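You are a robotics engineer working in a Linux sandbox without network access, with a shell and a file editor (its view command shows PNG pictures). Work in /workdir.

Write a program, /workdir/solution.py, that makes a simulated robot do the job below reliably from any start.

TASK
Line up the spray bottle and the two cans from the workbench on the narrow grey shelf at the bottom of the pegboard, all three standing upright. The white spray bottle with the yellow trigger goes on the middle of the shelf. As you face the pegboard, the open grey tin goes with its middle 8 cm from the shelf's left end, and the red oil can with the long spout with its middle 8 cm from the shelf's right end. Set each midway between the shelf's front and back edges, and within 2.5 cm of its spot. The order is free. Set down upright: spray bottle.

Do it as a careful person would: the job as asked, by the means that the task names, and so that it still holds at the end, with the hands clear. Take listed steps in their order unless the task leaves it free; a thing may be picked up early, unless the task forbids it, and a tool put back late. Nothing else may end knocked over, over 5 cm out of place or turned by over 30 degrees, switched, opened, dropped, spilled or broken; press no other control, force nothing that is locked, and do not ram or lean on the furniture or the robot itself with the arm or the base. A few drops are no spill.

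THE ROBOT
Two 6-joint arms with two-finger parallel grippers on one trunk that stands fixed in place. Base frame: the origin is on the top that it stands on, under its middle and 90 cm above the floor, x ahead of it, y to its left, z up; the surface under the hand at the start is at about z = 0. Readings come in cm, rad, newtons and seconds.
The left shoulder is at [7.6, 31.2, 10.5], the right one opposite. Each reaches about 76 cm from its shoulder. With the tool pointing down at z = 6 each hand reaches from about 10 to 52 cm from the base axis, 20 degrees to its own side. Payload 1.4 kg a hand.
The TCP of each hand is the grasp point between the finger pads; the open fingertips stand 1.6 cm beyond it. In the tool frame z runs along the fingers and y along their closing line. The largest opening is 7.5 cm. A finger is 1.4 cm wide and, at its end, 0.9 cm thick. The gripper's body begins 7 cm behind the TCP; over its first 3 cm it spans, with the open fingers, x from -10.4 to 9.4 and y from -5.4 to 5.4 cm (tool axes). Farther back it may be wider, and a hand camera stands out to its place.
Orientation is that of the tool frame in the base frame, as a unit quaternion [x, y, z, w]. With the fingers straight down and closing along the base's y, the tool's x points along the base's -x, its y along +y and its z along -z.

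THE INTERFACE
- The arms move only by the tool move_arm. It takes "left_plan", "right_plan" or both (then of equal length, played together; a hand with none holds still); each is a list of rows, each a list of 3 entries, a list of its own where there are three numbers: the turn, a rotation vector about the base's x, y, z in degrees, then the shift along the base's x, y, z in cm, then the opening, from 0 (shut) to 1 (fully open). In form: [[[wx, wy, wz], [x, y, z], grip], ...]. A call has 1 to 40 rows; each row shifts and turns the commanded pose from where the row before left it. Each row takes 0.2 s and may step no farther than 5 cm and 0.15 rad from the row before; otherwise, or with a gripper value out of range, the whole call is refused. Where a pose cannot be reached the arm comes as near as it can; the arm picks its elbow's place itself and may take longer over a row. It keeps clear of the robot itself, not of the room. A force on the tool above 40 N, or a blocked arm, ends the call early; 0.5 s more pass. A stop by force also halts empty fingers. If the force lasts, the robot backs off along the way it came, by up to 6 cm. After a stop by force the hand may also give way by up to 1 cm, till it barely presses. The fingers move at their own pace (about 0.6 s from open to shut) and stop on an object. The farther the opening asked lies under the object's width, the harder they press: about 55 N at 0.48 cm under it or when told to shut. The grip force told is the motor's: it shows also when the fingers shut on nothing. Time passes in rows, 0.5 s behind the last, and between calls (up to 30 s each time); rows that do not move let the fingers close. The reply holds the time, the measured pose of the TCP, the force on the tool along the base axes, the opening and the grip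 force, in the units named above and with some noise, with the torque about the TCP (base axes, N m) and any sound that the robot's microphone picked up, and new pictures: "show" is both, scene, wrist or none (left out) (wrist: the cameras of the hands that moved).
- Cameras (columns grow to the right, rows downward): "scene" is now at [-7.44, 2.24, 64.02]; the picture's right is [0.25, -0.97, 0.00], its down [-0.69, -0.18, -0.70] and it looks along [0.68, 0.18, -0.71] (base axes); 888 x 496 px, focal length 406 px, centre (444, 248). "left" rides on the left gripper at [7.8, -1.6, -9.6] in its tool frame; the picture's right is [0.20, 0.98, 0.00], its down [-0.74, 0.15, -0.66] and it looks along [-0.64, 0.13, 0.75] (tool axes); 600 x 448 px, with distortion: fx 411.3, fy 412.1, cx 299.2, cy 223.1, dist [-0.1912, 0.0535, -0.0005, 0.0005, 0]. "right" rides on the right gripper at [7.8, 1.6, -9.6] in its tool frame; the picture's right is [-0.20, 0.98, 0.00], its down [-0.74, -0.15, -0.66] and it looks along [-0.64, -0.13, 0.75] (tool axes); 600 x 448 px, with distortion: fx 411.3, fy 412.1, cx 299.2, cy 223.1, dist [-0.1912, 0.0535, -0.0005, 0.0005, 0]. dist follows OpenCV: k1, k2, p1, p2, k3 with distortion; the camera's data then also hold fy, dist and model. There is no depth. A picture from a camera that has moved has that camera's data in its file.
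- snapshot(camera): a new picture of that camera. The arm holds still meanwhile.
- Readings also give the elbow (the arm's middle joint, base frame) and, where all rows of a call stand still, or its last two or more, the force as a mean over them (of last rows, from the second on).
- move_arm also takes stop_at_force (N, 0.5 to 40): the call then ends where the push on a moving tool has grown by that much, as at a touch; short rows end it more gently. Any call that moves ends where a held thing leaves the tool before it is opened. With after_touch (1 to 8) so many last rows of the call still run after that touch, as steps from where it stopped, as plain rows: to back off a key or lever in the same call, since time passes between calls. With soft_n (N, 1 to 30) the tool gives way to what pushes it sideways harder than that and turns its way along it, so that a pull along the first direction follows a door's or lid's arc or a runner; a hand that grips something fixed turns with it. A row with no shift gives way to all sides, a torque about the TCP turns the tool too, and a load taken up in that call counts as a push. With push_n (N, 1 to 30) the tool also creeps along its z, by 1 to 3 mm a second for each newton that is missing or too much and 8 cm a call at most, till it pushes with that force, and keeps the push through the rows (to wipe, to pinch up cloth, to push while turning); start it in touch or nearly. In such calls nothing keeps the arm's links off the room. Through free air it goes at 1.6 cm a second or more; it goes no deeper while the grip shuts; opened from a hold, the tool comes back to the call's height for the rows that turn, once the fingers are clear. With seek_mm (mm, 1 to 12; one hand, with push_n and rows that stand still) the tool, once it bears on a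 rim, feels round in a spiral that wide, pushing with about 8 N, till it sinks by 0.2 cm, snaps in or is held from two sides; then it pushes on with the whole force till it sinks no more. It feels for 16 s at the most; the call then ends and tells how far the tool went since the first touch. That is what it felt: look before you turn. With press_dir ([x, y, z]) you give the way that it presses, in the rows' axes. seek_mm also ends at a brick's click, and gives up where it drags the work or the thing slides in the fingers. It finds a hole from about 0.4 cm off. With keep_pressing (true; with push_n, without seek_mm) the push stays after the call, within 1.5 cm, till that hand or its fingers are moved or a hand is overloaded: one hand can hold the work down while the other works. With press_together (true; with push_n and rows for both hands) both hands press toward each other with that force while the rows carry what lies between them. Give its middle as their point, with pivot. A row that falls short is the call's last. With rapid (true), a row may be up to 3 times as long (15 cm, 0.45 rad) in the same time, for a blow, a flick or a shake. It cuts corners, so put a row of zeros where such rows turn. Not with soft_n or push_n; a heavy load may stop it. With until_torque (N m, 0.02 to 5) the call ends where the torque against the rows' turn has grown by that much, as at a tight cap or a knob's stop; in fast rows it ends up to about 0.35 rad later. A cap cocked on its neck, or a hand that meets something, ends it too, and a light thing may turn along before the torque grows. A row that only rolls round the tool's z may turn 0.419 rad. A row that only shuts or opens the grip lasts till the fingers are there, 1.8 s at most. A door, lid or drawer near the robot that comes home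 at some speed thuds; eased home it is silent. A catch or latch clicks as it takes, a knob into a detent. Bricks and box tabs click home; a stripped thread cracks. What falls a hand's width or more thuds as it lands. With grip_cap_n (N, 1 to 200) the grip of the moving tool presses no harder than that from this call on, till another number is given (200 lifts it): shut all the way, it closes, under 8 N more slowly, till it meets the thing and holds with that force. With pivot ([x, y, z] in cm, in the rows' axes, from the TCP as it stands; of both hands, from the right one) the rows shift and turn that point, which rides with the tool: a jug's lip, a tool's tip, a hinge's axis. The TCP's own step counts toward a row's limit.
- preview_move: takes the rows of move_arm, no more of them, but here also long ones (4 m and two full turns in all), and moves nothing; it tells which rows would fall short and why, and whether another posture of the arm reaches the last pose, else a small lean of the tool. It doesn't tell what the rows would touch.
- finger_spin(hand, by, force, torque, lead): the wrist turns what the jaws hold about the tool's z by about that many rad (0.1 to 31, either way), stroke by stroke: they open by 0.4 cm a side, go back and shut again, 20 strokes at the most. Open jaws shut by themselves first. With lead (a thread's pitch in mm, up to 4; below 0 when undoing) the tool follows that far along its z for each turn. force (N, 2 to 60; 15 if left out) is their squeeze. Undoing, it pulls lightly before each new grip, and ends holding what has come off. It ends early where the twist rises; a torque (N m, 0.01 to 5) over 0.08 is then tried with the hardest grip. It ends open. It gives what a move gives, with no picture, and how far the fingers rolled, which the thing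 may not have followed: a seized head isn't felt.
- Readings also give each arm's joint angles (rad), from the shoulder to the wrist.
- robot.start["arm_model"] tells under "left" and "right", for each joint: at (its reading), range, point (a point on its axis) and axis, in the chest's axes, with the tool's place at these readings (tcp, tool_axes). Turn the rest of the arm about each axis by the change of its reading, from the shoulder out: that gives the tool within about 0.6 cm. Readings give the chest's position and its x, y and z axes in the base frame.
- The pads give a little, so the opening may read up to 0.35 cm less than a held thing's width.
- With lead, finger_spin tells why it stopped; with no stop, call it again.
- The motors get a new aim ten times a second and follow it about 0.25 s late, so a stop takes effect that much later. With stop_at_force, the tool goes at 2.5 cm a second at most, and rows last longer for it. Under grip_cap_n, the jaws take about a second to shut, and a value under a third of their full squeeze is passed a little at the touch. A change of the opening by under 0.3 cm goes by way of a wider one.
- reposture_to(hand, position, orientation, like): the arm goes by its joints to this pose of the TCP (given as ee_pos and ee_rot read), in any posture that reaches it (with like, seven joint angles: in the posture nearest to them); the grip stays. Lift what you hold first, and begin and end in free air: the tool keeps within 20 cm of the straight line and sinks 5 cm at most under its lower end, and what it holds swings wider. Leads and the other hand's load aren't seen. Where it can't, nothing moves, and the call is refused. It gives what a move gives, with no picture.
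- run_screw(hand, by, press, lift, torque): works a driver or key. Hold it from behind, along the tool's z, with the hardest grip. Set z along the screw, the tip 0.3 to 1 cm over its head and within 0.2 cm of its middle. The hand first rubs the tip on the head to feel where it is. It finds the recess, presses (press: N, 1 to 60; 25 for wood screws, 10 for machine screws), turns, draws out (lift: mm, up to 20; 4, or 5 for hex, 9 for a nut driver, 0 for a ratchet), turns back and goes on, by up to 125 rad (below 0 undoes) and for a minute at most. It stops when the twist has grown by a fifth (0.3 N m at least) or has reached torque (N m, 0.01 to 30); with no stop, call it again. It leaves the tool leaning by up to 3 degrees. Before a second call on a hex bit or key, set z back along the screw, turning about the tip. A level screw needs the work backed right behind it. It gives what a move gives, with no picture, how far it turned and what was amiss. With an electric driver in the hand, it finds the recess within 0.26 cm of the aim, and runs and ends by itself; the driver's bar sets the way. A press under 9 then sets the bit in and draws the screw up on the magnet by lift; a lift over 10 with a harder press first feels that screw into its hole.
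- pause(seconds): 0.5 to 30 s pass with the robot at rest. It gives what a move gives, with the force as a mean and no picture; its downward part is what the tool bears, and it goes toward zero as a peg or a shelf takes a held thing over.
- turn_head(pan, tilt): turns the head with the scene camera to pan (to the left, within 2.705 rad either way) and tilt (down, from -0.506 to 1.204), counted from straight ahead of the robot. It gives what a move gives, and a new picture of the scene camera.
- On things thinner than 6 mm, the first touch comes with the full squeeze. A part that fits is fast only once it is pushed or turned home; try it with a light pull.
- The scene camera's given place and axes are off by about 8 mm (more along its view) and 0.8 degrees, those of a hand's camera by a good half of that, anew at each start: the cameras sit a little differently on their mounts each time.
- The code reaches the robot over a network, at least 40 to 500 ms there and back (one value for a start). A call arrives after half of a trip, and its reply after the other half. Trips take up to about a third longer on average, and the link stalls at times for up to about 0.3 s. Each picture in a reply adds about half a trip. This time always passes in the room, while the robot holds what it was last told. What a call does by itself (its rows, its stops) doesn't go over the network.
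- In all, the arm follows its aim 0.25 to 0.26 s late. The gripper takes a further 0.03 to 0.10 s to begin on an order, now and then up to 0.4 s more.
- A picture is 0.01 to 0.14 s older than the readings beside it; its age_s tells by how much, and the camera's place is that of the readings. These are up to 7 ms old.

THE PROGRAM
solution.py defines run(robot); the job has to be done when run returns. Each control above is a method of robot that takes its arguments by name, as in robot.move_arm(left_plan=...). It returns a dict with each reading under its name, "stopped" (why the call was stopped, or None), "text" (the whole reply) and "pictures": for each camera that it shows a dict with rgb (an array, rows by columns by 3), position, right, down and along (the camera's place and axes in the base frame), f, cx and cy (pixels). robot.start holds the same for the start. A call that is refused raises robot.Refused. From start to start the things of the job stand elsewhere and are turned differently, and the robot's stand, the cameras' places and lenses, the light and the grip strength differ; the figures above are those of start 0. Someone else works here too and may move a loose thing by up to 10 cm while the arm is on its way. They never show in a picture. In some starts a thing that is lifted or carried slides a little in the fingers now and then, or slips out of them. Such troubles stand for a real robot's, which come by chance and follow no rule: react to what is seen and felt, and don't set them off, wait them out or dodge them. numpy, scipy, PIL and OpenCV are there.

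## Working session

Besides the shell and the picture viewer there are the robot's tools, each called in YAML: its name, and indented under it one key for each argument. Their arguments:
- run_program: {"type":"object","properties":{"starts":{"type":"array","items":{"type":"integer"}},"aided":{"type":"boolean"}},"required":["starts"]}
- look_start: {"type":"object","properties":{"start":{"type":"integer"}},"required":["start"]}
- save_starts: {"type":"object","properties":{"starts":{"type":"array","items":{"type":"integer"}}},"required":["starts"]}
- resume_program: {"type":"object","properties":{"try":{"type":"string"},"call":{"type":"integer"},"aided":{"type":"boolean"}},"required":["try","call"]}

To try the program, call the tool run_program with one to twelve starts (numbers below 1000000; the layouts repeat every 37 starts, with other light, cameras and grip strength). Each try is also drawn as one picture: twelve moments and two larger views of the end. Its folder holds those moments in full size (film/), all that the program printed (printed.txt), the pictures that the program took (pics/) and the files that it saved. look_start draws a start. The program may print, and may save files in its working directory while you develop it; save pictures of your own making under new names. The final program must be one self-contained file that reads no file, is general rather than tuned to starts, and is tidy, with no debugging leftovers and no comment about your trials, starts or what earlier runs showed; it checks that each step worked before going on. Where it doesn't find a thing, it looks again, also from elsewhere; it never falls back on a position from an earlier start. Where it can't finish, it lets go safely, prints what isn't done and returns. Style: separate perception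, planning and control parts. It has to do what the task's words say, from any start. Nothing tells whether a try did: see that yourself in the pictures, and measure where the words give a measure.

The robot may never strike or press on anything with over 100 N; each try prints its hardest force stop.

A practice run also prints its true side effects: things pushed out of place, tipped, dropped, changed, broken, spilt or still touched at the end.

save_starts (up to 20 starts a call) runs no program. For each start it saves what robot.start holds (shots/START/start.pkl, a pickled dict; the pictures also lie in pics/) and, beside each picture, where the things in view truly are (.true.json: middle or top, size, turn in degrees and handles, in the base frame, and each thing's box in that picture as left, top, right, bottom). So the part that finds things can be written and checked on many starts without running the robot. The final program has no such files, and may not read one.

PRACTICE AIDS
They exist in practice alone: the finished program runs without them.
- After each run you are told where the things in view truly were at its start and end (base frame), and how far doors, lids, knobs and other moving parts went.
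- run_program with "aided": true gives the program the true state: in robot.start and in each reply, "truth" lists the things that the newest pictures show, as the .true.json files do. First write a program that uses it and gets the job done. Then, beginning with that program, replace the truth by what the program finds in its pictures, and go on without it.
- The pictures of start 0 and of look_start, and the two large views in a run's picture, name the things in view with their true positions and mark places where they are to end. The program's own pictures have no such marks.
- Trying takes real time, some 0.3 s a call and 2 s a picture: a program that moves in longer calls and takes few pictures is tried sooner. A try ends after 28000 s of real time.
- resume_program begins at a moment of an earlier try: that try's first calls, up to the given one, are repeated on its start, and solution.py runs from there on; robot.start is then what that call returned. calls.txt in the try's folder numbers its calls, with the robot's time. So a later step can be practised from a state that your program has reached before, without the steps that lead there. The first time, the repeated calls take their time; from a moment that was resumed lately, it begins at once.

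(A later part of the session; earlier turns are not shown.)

View /workdir/v/a.png

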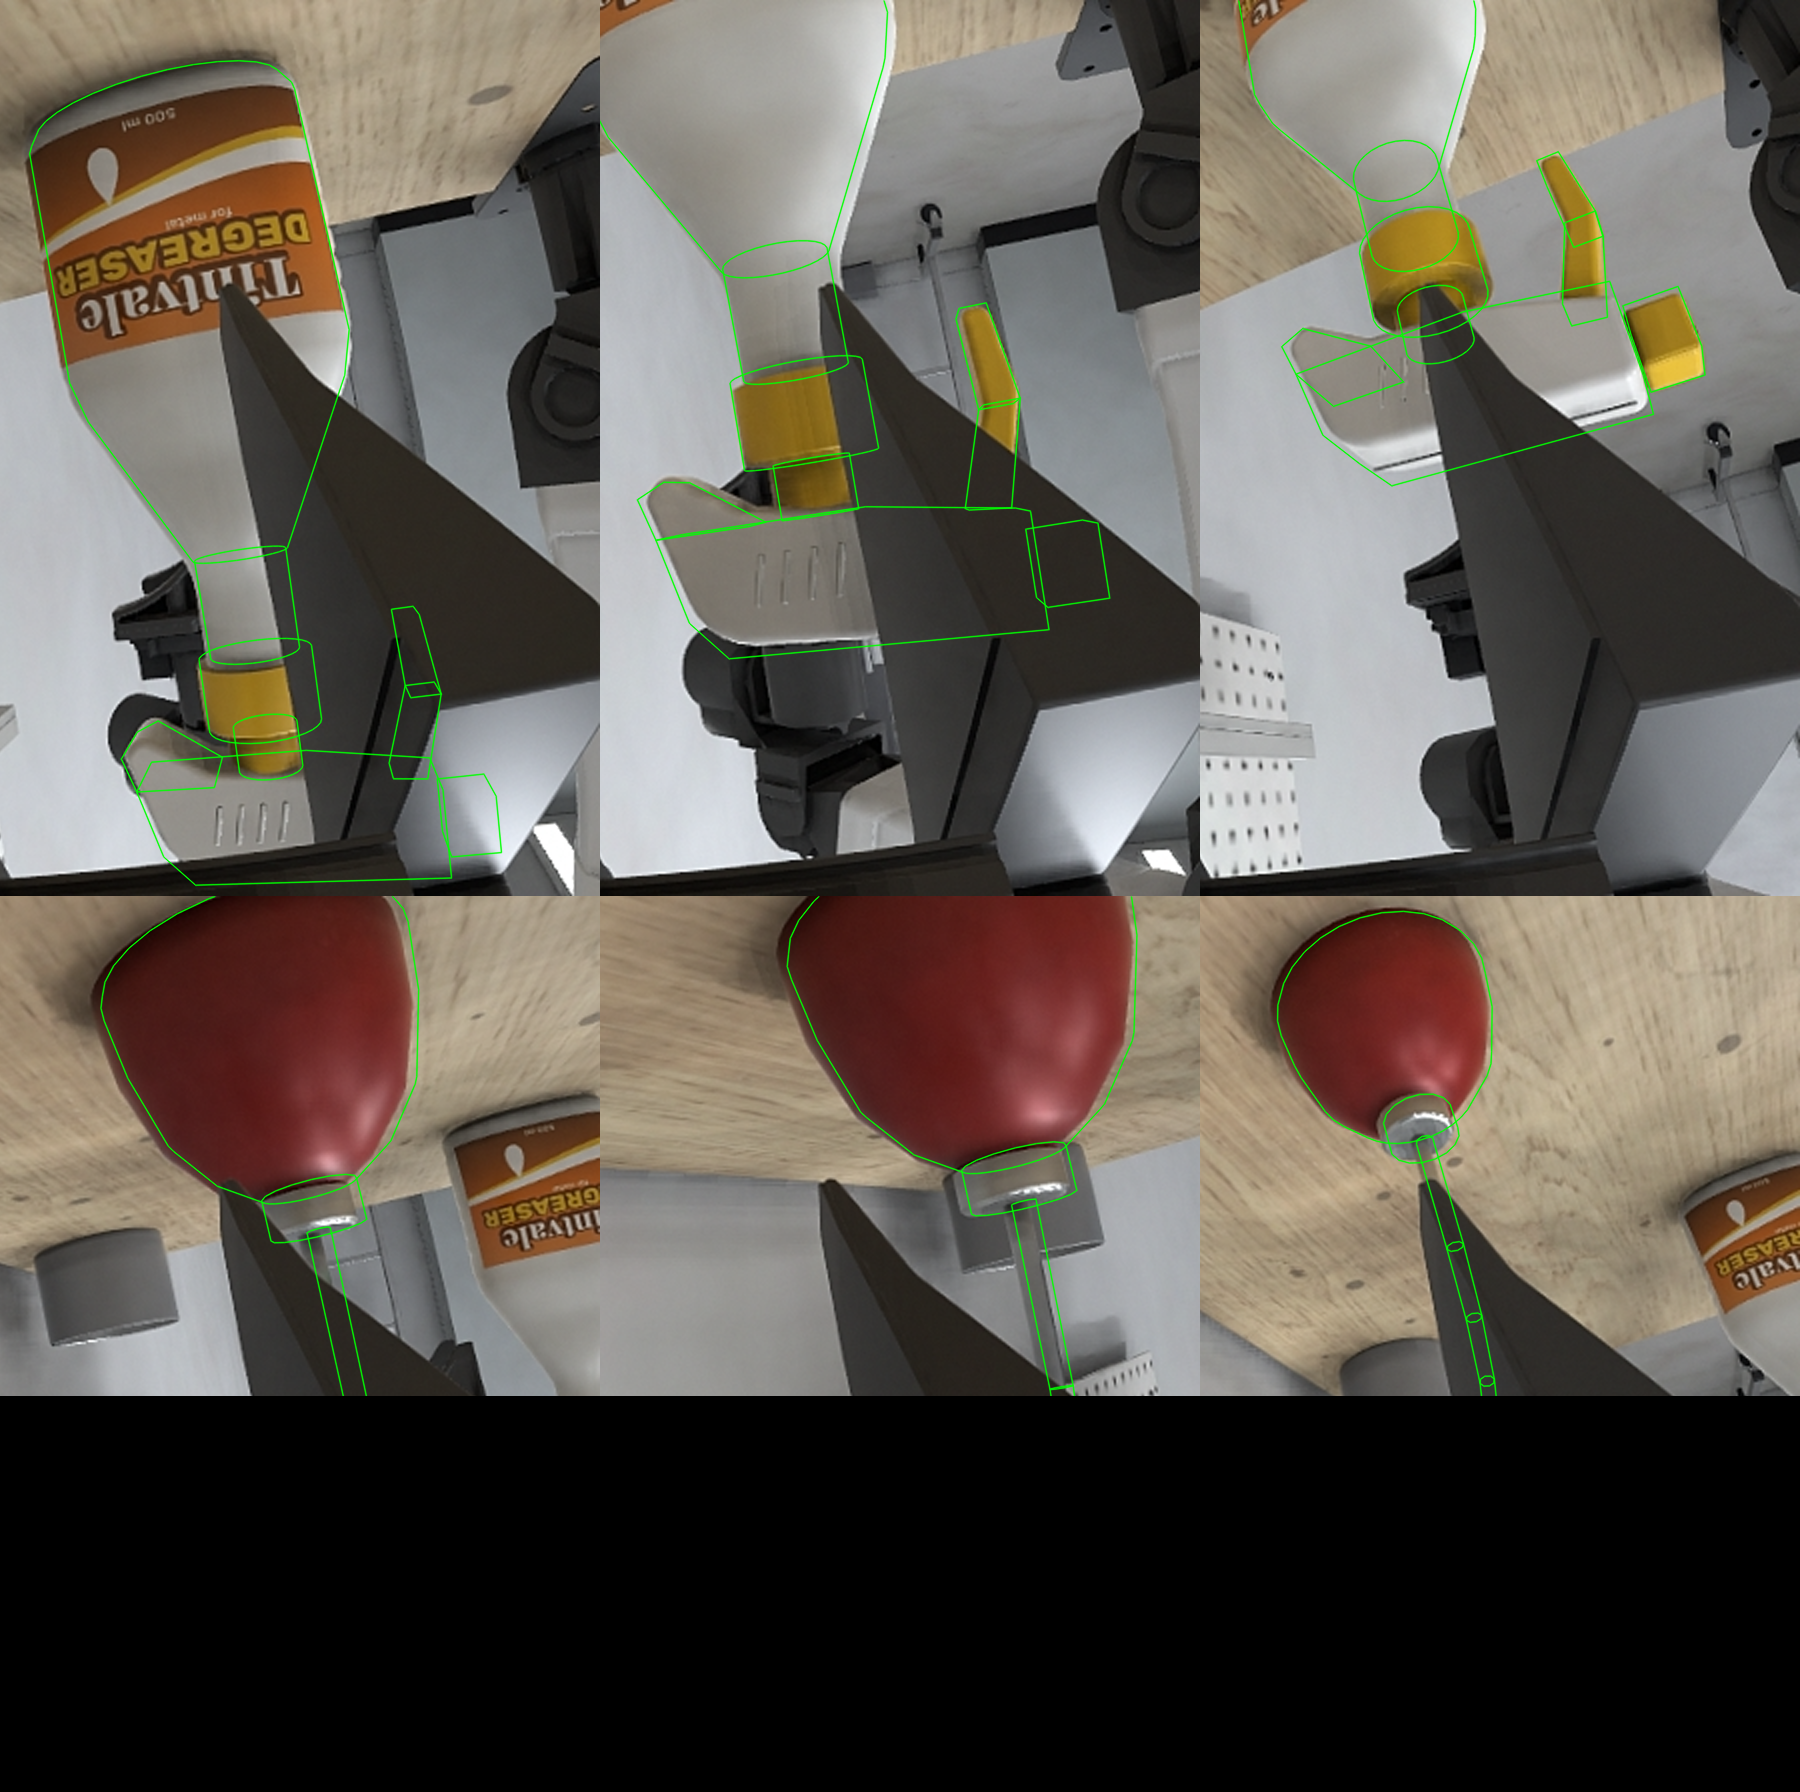

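```bash
cd /workdir; ls -la; ls parts dev runs; cat parts/10_base.py
```

```text
total 52
drwxr-xr-x  9 agent agent 4096 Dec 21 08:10 .
drwxr-xr-x 22 root  root  4096 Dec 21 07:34 ..
drwxr-xr-x  2 agent agent 4096 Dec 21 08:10 dev
-rw-r--r--  1 agent agent  779 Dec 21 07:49 mont.py
drwxr-xr-x  2 agent agent 4096 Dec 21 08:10 parts
drwxr-xr-x  2 agent agent 4096 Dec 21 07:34 pics
drwxr-xr-x  4 agent agent 4096 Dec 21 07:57 runs
drwxr-xr-x 39 agent agent 4096 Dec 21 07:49 shots
-rw-r--r--  1 agent agent 6256 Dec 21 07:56 solution.py
drwxr-xr-x  3 agent agent 4096 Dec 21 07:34 start0
-rw-r--r--  1 agent agent  598 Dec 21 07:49 tab.py
drwxr-xr-x  2 agent agent 4096 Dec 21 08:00 v
dev:
cam.py
chk.py
e1.py
e2.py
kin.py
lat.py
t1.py
t2.py
t3.py
t4.py
t5.py
t6.py
t7.py
t8.py

parts:
10_base.py

runs:
003_start0
004_start3
"""Line up the tin, the spray bottle and the oil can on the pegboard's shelf.

The file has four parts: models (shapes and kinematics), perception, planning
and control.  Lengths are in cm and angles in rad.  Poses are 4 x 4 matrices in
the base frame.  The pegboard's grid of holes is the common reference of the
head camera and the hand camera.
"""
import itertools
from collections import namedtuple

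import cv2
import numpy as np
from scipy.optimize import least_squares
from scipy.sparse import csr_matrix
from scipy.sparse.csgraph import dijkstra
from scipy.spatial import cKDTree
from scipy.spatial.transform import Rotation

deg = np.radians
UP = np.array([0.0, 0.0, 1.0])


# =============================================================================
# Models
# =============================================================================

def shift(offset):
    offset = np.asarray(offset, float)
    pose = np.tile(np.eye(4), offset.shape[:-1] + (1, 1))
    pose[..., :3, 3] = offset
    return pose


def turn(axis, angle):
    """Rotation about the x (0), y (1) or z (2) axis."""
    angle = np.asarray(angle, float)
    pose = np.tile(np.eye(4), angle.shape + (1, 1))
    a, b = (axis + 1) % 3, (axis + 2) % 3
    pose[..., a, a] = pose[..., b, b] = np.cos(angle)
    pose[..., b, a] = np.sin(angle)
    pose[..., a, b] = -pose[..., b, a]
    return pose


def rigid(rotation, position):
    pose = shift(position)
    pose[:3, :3] = rotation.as_matrix()
    return pose


def inverse(pose):
    return np.linalg.inv(pose)


def apply(pose, points):
    return points @ np.swapaxes(pose[..., :3, :3], -1, -2) + pose[..., None, :3, 3]


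def nudge(pose, step):
    """The pose shifted by step[:3] and turned about its origin by step[3:]."""
    moved = pose.copy()
    moved[:3, :3] = Rotation.from_rotvec(step[3:]).as_matrix() @ pose[:3, :3]
    moved[:3, 3] += step[:3]
    return moved


def difference(pose, reference):
    """The step that nudges the reference onto the pose."""
    spin = Rotation.from_matrix(pose[:3, :3] @ reference[:3, :3].T)
    return np.r_[pose[:3, 3] - reference[:3, 3], spin.as_rotvec()]


def distance(pose, other):
    return np.linalg.norm(pose[..., :3, 3] - other[..., :3, 3], axis=-1)


def heading(pose):
    return np.arctan2(pose[..., 1, 0], pose[..., 0, 0])


def lean(pose):
    return np.arccos(np.clip(pose[..., 2, 2], -1, 1))


def wrap(angle):
    return (angle + np.pi) % (2 * np.pi) - np.pi


def unit(vectors):
    return vectors / np.maximum(np.linalg.norm(vectors, axis=-1, keepdims=True), 1e-9)


def tool_pose(coords):
    """Pose from x, y, z, heading, bank and pitch below the horizon."""
    coords = np.asarray(coords, float)
    return (shift(coords[..., :3]) @ turn(2, coords[..., 3]) @ turn(0, coords[..., 4])
            @ turn(1, coords[..., 5] + np.pi / 2))


def tool_coords(pose):
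    level = (pose @ turn(1, -np.pi / 2))[..., :3, :3]
    return np.concatenate([pose[..., :3, 3], np.stack([
        np.arctan2(-level[..., 0, 1], level[..., 1, 1]),
        np.arcsin(np.clip(level[..., 2, 1], -1, 1)),
        np.arctan2(-level[..., 2, 0], level[..., 2, 2])], -1)], -1)


# ---- The arm -----------------------------------------------------------------

FULL_OPENING = 7.5

# Spheres (x, y, z, radius) that cover the links, each in its link's frame.
UPPER_ARM = np.array([[0, 0, z, 4.0] for z in (5, 10, 15, 20)]
                     + [[0, y, 26.4, 4.6] for y in (-2, 2)])
FOREARM = np.array([[-6.5, y, 4, 4.0] for y in (-2, 2)]
                   + [[-6, 0, z, 4.0] for z in (8.5, 12.5, 16.5, 20.5, 24.5)])
WRIST = np.array([[0, 0, 3.5, 4.0], [-4.5, 0, 7.2, 3.6], [-7.3, 0, 7.2, 3.6]])
PALM = np.array([[-4.4, 0, z, 3.3] for z in (-10.5, -13.5, -16.6)]
                + [[x, y, -7.9, 1.7] for x in (-7.7, -5.3, -2.9, -0.6)
                   for y in (-3.5, -1.2, 1.2, 3.5)])
HAND_CAMERA = np.array([[8.0, 1.7, -10.6, 1.8]]
                       + [[x, 0.2 * x, 0.2 * x - 12.3, 0.9] for x in (0.8, 2.5, 4.2, 5.9)])
# A finger's spheres (x, z, radius) lie against the plane of its pad.
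FINGER = np.array([
    [0.4, 1.15, 0.5], [0.3, 0.3, 0.6], [-0.7, 0.2, 0.6], [0.2, -0.8, 0.7], [-1.0, -0.9, 0.7],
    [-2.2, -0.8, 0.7], [0.0, -2.2, 0.9], [-1.7, -2.3, 0.9], [-3.5, -2.0, 0.9], [-0.2, -3.7, 1.15],
    [-2.6, -3.8, 1.15], [-5.2, -3.4, 1.15], [-0.3, -5.3, 1.3], [-2.6, -5.3, 1.3],
    [-4.9, -5.3, 1.3], [-7.1, -4.9, 1.3], [-9.1, -5.4, 1.3]])
FOOT_RADIUS, FOOT_HEIGHT = 5.5, 10.5


def finger_spheres(opening):
    x, z, radius = FINGER.T
    return np.vstack([np.c_[x, side * (opening / 2 + radius), z, radius] for side in (-1, 1)])


class Arm:
    """Kinematics of one arm.  Its joint angles are zero with the arm straight up."""

    JOINTS = [0, 1, 3, 4, 5, 6]
    STRAIGHT = np.array([0, 0, 0, 0, np.pi / 2, 0])

    def __init__(self, start, side):
        self.side = side
        model = start["arm_model"][side]
        at, axes, points, ranges = (np.array(model[key], float)[self.JOINTS]
                                    for key in ("at", "axis", "point", "range"))
        mirror = np.sign(axes[0, 2])
        self.signs = np.array([mirror, 1, 1, 1, mirror, mirror])
        self.limits = np.sort(self.signs * (ranges.T - self.STRAIGHT), axis=0)
        pose, places = shift(start["chest position"]), []
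        for angle, axis, point in zip(self.STRAIGHT - at, unit(axes), points):
            places.append(apply(pose, point)[0])
            pose = pose @ rigid(Rotation.from_rotvec(angle * axis), point) @ shift(-point)
        foot, shoulder, elbow, wrist, cross, roll = places
        self.foot = foot * [1, 1, 0]
        cross = np.r_[roll[:2], cross[2]]
        chain = [self.foot, shoulder, elbow, wrist, cross, apply(pose, np.array(model["tcp"]))[0]]
        self.links = np.diff(chain, axis=0) * [1, 0, 1]
        self.palm = np.vstack([PALM, HAND_CAMERA * [1, mirror, 1, 1]])
        # The true arm differs from the read one by a shift of its foot and by joint offsets.
        self.error = np.zeros(9)

    def read_joints(self, reading):
        angles = np.array(reading[self.side + "_joint angles"])[self.JOINTS]
        return self.signs * (angles - self.STRAIGHT)

    def read_pose(self, reading):
        return rigid(Rotation.from_quat(reading[self.side + "_ee_rot"]),
                     reading[self.side + "_ee_pos"])

    def frames(self, joints):
        """Frames of upper arm, forearm, wrist and tool."""
        q = np.moveaxis(joints, -1, 0)
        upper = shift(self.foot) @ turn(2, q[0]) @ shift(self.links[0]) @ turn(1, q[1])
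        fore = upper @ shift(self.links[1]) @ turn(1, q[2])
        wrist = fore @ shift(self.links[2]) @ turn(1, q[3])
        tool = wrist @ shift(self.links[3]) @ turn(0, q[4]) @ turn(2, q[5]) @ shift(self.links[4])
        return upper, fore, wrist, tool

    def solve(self, pose):
        """Joint angles for tool poses, and whether the arm is long enough."""
        cross = (pose @ shift(-self.links[4]))[..., :3, 3] - self.foot
        swing = np.arctan2(cross[..., 1], cross[..., 0])
        local = turn(2, -swing) @ pose
        dip = np.arctan2(local[..., 0, 2], local[..., 2, 2]) % (2 * np.pi)
        out = (np.hypot(cross[..., 0], cross[..., 1]) - self.links[0, 0]
               - self.links[3, 2] * np.sin(dip))
        high = cross[..., 2] - self.links[0, 2] - self.links[3, 2] * np.cos(dip)
        upper, fore = np.linalg.norm(self.links[1:3], axis=1)
        cosine = (out ** 2 + high ** 2 - upper ** 2 - fore ** 2) / (2 * upper * fore)
        bend = np.arccos(np.clip(cosine, -1, 1))
        shoulder = (np.arctan2(out, high)
                    - np.arctan2(fore * np.sin(bend), upper + fore * np.cos(bend)))
        elbow = bend - np.arctan2(self.links[2, 0], self.links[2, 2])
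        joints = np.stack([swing, shoulder, elbow, dip - shoulder - elbow,
                           -np.arcsin(np.clip(local[..., 1, 2], -1, 1)),
                           np.arctan2(local[..., 1, 0], local[..., 1, 1])], -1)
        return joints, np.abs(cosine) < np.cos(0.25)

    def true_frames(self, joints, error=None):
        error = self.error if error is None else error
        return [shift(error[:3]) @ frame for frame in self.frames(joints + error[3:])]

    def true_pose(self, read_pose, error=None):
        return self.true_frames(self.solve(read_pose)[0], error)[-1]

    def joints_for(self, pose):
        """Joint readings that put the tool truly at the poses, and their slack to the limits."""
        joints, reached = self.solve(shift(-self.error[:3]) @ pose)
        joints = joints - self.error[3:]
        slack = np.minimum(joints - self.limits[0], self.limits[1] - joints).min(-1)
        return joints, np.where(reached, slack, -1.0)

    def hand_spheres(self, opening):
        return np.vstack([self.palm, finger_spheres(opening)])

    def spheres(self, joints, opening):
        """Centres and radii of the spheres that cover the arm; the hand's come last."""
        parts = UPPER_ARM, FOREARM, WRIST, self.hand_spheres(opening)
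        centres = [apply(frame, part[:, :3]) for frame, part in zip(self.true_frames(joints), parts)]
        return np.concatenate(centres, -2), np.concatenate([part[:, 3] for part in parts])


# ---- The pegboard and what is fixed around it ----------------------------------
# Board frame: on the bench under the middle of the board's face, x into the board.

HOLE_PITCH = 2.54
HOLE_COLUMNS, HOLE_ROWS = 32, 24
FIRST_HOLE = np.array([-15.5 * HOLE_PITCH, 16.28])
SHELF_LENGTH, SHELF_DEPTH, SHELF_TOP, LIP_TOP = 48.0, 9.8, 25.8, 27.2
BENCH_LEFT_END = 13.0

# Boxes as (x from, x to, y from, y to, z from, z to).
SHELF = np.array([[-SHELF_DEPTH, 0, -SHELF_LENGTH / 2, SHELF_LENGTH / 2, 25.0, SHELF_TOP],
                  [-SHELF_DEPTH, 0.2 - SHELF_DEPTH, -SHELF_LENGTH / 2, SHELF_LENGTH / 2, 25.0, LIP_TOP]])
SUPPORTS = np.vstack([SHELF, [[-200, 200, -200, 200, -100, 0],          # bench
                              [0, 100, -40, 40, 15, 77],                # board
                              [1, 100, -200, 200, 0, 200]]])            # wall
FITTINGS = np.array([[-8.5, 0, 11.1, 11.7, 44.5, 47.1],                 # lower hooks
                     [-8.5, 0, -11.7, -11.1, 44.5, 47.1],
                     [-8.5, 0, 29.5, 34.0, 44.0, 47.1],
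                     [-8.5, 0, -34.0, -29.5, 44.0, 47.1],
                     [-10.5, 0, -34.0, 34.0, 64.0, 68.0],               # upper hooks
                     [-2.6, -1.2, -18.1, -14.9, 48.4, 66.0],            # spanner
                     [-6.0, 0, 26.0, 38.0, 55.0, 68.0],                 # roll of tape
                     [-22.0, 1, -200, -44.0, 50.0, 60.0],               # wall shelf
                     [-19.5, -1.5, -78.5, -55.5, 0, 2.2]])              # bench scale
HEAD_POST = np.array([[0, 0, 0, 6.5]] + [[-0.1 * z, 0, z, 4.5] for z in range(5, 70, 4)])


def box_distance(points, boxes):
    """Distance of each point from the nearest box; negative inside."""
    points = points.astype(np.float32)
    nearest = np.full(points.shape[:-1], np.inf, np.float32)
    for box in boxes.astype(np.float32):
        x, y, z = (np.maximum(box[2 * k] - points[..., k], points[..., k] - box[2 * k + 1])
                   for k in range(3))
        outside = np.sqrt(np.maximum(x, 0) ** 2 + np.maximum(y, 0) ** 2 + np.maximum(z, 0) ** 2)
        nearest = np.minimum(nearest, outside + np.minimum(np.maximum(np.maximum(x, y), z), 0))
    return nearest


# ---- The things ----------------------------------------------------------------
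# A thing's frame lies in the middle of its foot.  It is made of convex parts, and
# a part is a stack of closed rings of points.

Part = namedtuple("Part", "colour rings")


def lathe(colour, profile, count=32):
    """Part from rows of z and radius, or of z and the half axes of an oval."""
    angles = np.linspace(0, 2 * np.pi, count, endpoint=False)
    return Part(colour, np.array([np.c_[row[1] * np.cos(angles), row[-1] * np.sin(angles),
                                        np.full(count, row[0])] for row in profile]))


def slab(colour, outline, width):
    """Part from an outline in x and z, and a width in y."""
    x, z = np.array(outline, float).T
    return Part(colour, np.array([np.c_[x, np.full(len(x), y), z] for y in (-width / 2, width / 2)]))


def tube(colour, path):
    """Parts along rows of x, z and radius."""
    path = np.array(path, float)
    along = unit(np.gradient(path[:, :2], axis=0))
    angles = np.linspace(0, 2 * np.pi, 8, endpoint=False)
    rings = np.array([np.c_[x + r * dz * np.cos(angles), r * np.sin(angles), z - r * dx * np.cos(angles)]
                      for (x, z, r), (dx, dz) in zip(path, along)])
    return [Part(colour, rings[k:k + 2]) for k in range(len(path) - 1)]


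def thin_out(points, spacing):
    return points[np.unique(np.round(points / spacing), axis=0, return_index=True)[1]]


def skin(rings, open_top):
    """Points that cover a part's surface closely."""
    def subdivide(rows):
        counts = np.ceil(np.linalg.norm(np.diff(rows, axis=0), axis=-1).max(-1) / 0.2).astype(int)
        return np.concatenate([np.linspace(a, b, n + 1) for a, b, n in zip(rows, rows[1:], counts)])

    middles = np.broadcast_to(rings.mean(1, keepdims=True), rings.shape)
    sheet = subdivide(np.concatenate([middles[:1], rings] + ([] if open_top else [middles[-1:]])))
    sheet = np.swapaxes(sheet, 0, 1)
    return subdivide(np.concatenate([sheet, sheet[:1]])).reshape(-1, 3)


class Thing:
    def __init__(self, name, spot, parts, open_top=False):
        self.name, self.spot, self.parts = name, spot, parts
        self.points = thin_out(np.vstack([skin(part.rings, open_top) for part in parts]), 0.3)
        self.tree = cKDTree(self.points)
        self.outline = thin_out(self.points, 1.3)
        self.height = self.points[:, 2].max()

    def gap(self, points, limit=4.0):
        """Distance of points, given in the thing's frame, from its surface."""
        return np.minimum(self.tree.query(points, distance_upper_bound=limit)[0], limit)


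END_SPOT = SHELF_LENGTH / 2 - 8.0
TIN_RADIUS = 4.3
TIN = Thing("grey tin", END_SPOT, [lathe("grey", [(0, TIN_RADIUS), (6.0, TIN_RADIUS)], 48)],
            open_top=True)
BOTTLE = Thing("spray bottle", 0.0, [
    lathe("white", [(0, 3.7, 2.3), (0.5, 4.0, 2.6), (7.6, 4.0, 2.6), (8.8, 3.65, 2.45),
                    (11.0, 2.4, 1.9), (13.2, 1.33, 1.3)]),
    lathe("white", [(13.2, 1.28), (16.0, 1.25)]),
    lathe("yellow", [(16.0, 1.58), (18.1, 1.58)]),
    lathe("yellow", [(18.1, 0.9), (19.4, 0.9)]),
    slab("white", [(-4.5, 20.0), (-1.0, 19.4), (3.7, 19.4), (3.2, 21.4), (2.4, 22.3), (-4.5, 22.5)], 2.4),
    slab("white", [(1.5, 19.4), (3.3, 18.1), (4.0, 18.4), (3.7, 19.4)], 2.4),
    slab("yellow", [(-5.9, 20.5), (-4.6, 20.5), (-4.6, 22.1), (-5.9, 22.1)], 1.6),
    slab("yellow", [(-4.2, 19.9), (-4.8, 17.6), (-4.0, 17.6), (-3.3, 19.8)], 1.2),
    slab("yellow", [(-4.8, 17.6), (-4.5, 15.4), (-3.9, 15.4), (-4.0, 17.6)], 1.2)])
OIL_CAN = Thing("oil can", -END_SPOT, [
    lathe("red", [(0, 3.8), (0.3, 3.9), (2.0, 3.65), (4.0, 3.05), (5.2, 2.15), (5.9, 1.15)]),
    lathe("steel", [(5.9, 1.15), (6.9, 1.15)], 16),
    *tube("steel", [(0, 6.9, 0.28), (0, 11.0, 0.26), (0.15, 13.5, 0.23), (0.8, 15.7, 0.2),
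                    (2.0, 17.5, 0.18), (3.9, 18.8, 0.13)])])
THINGS = (TIN, BOTTLE, OIL_CAN)
```

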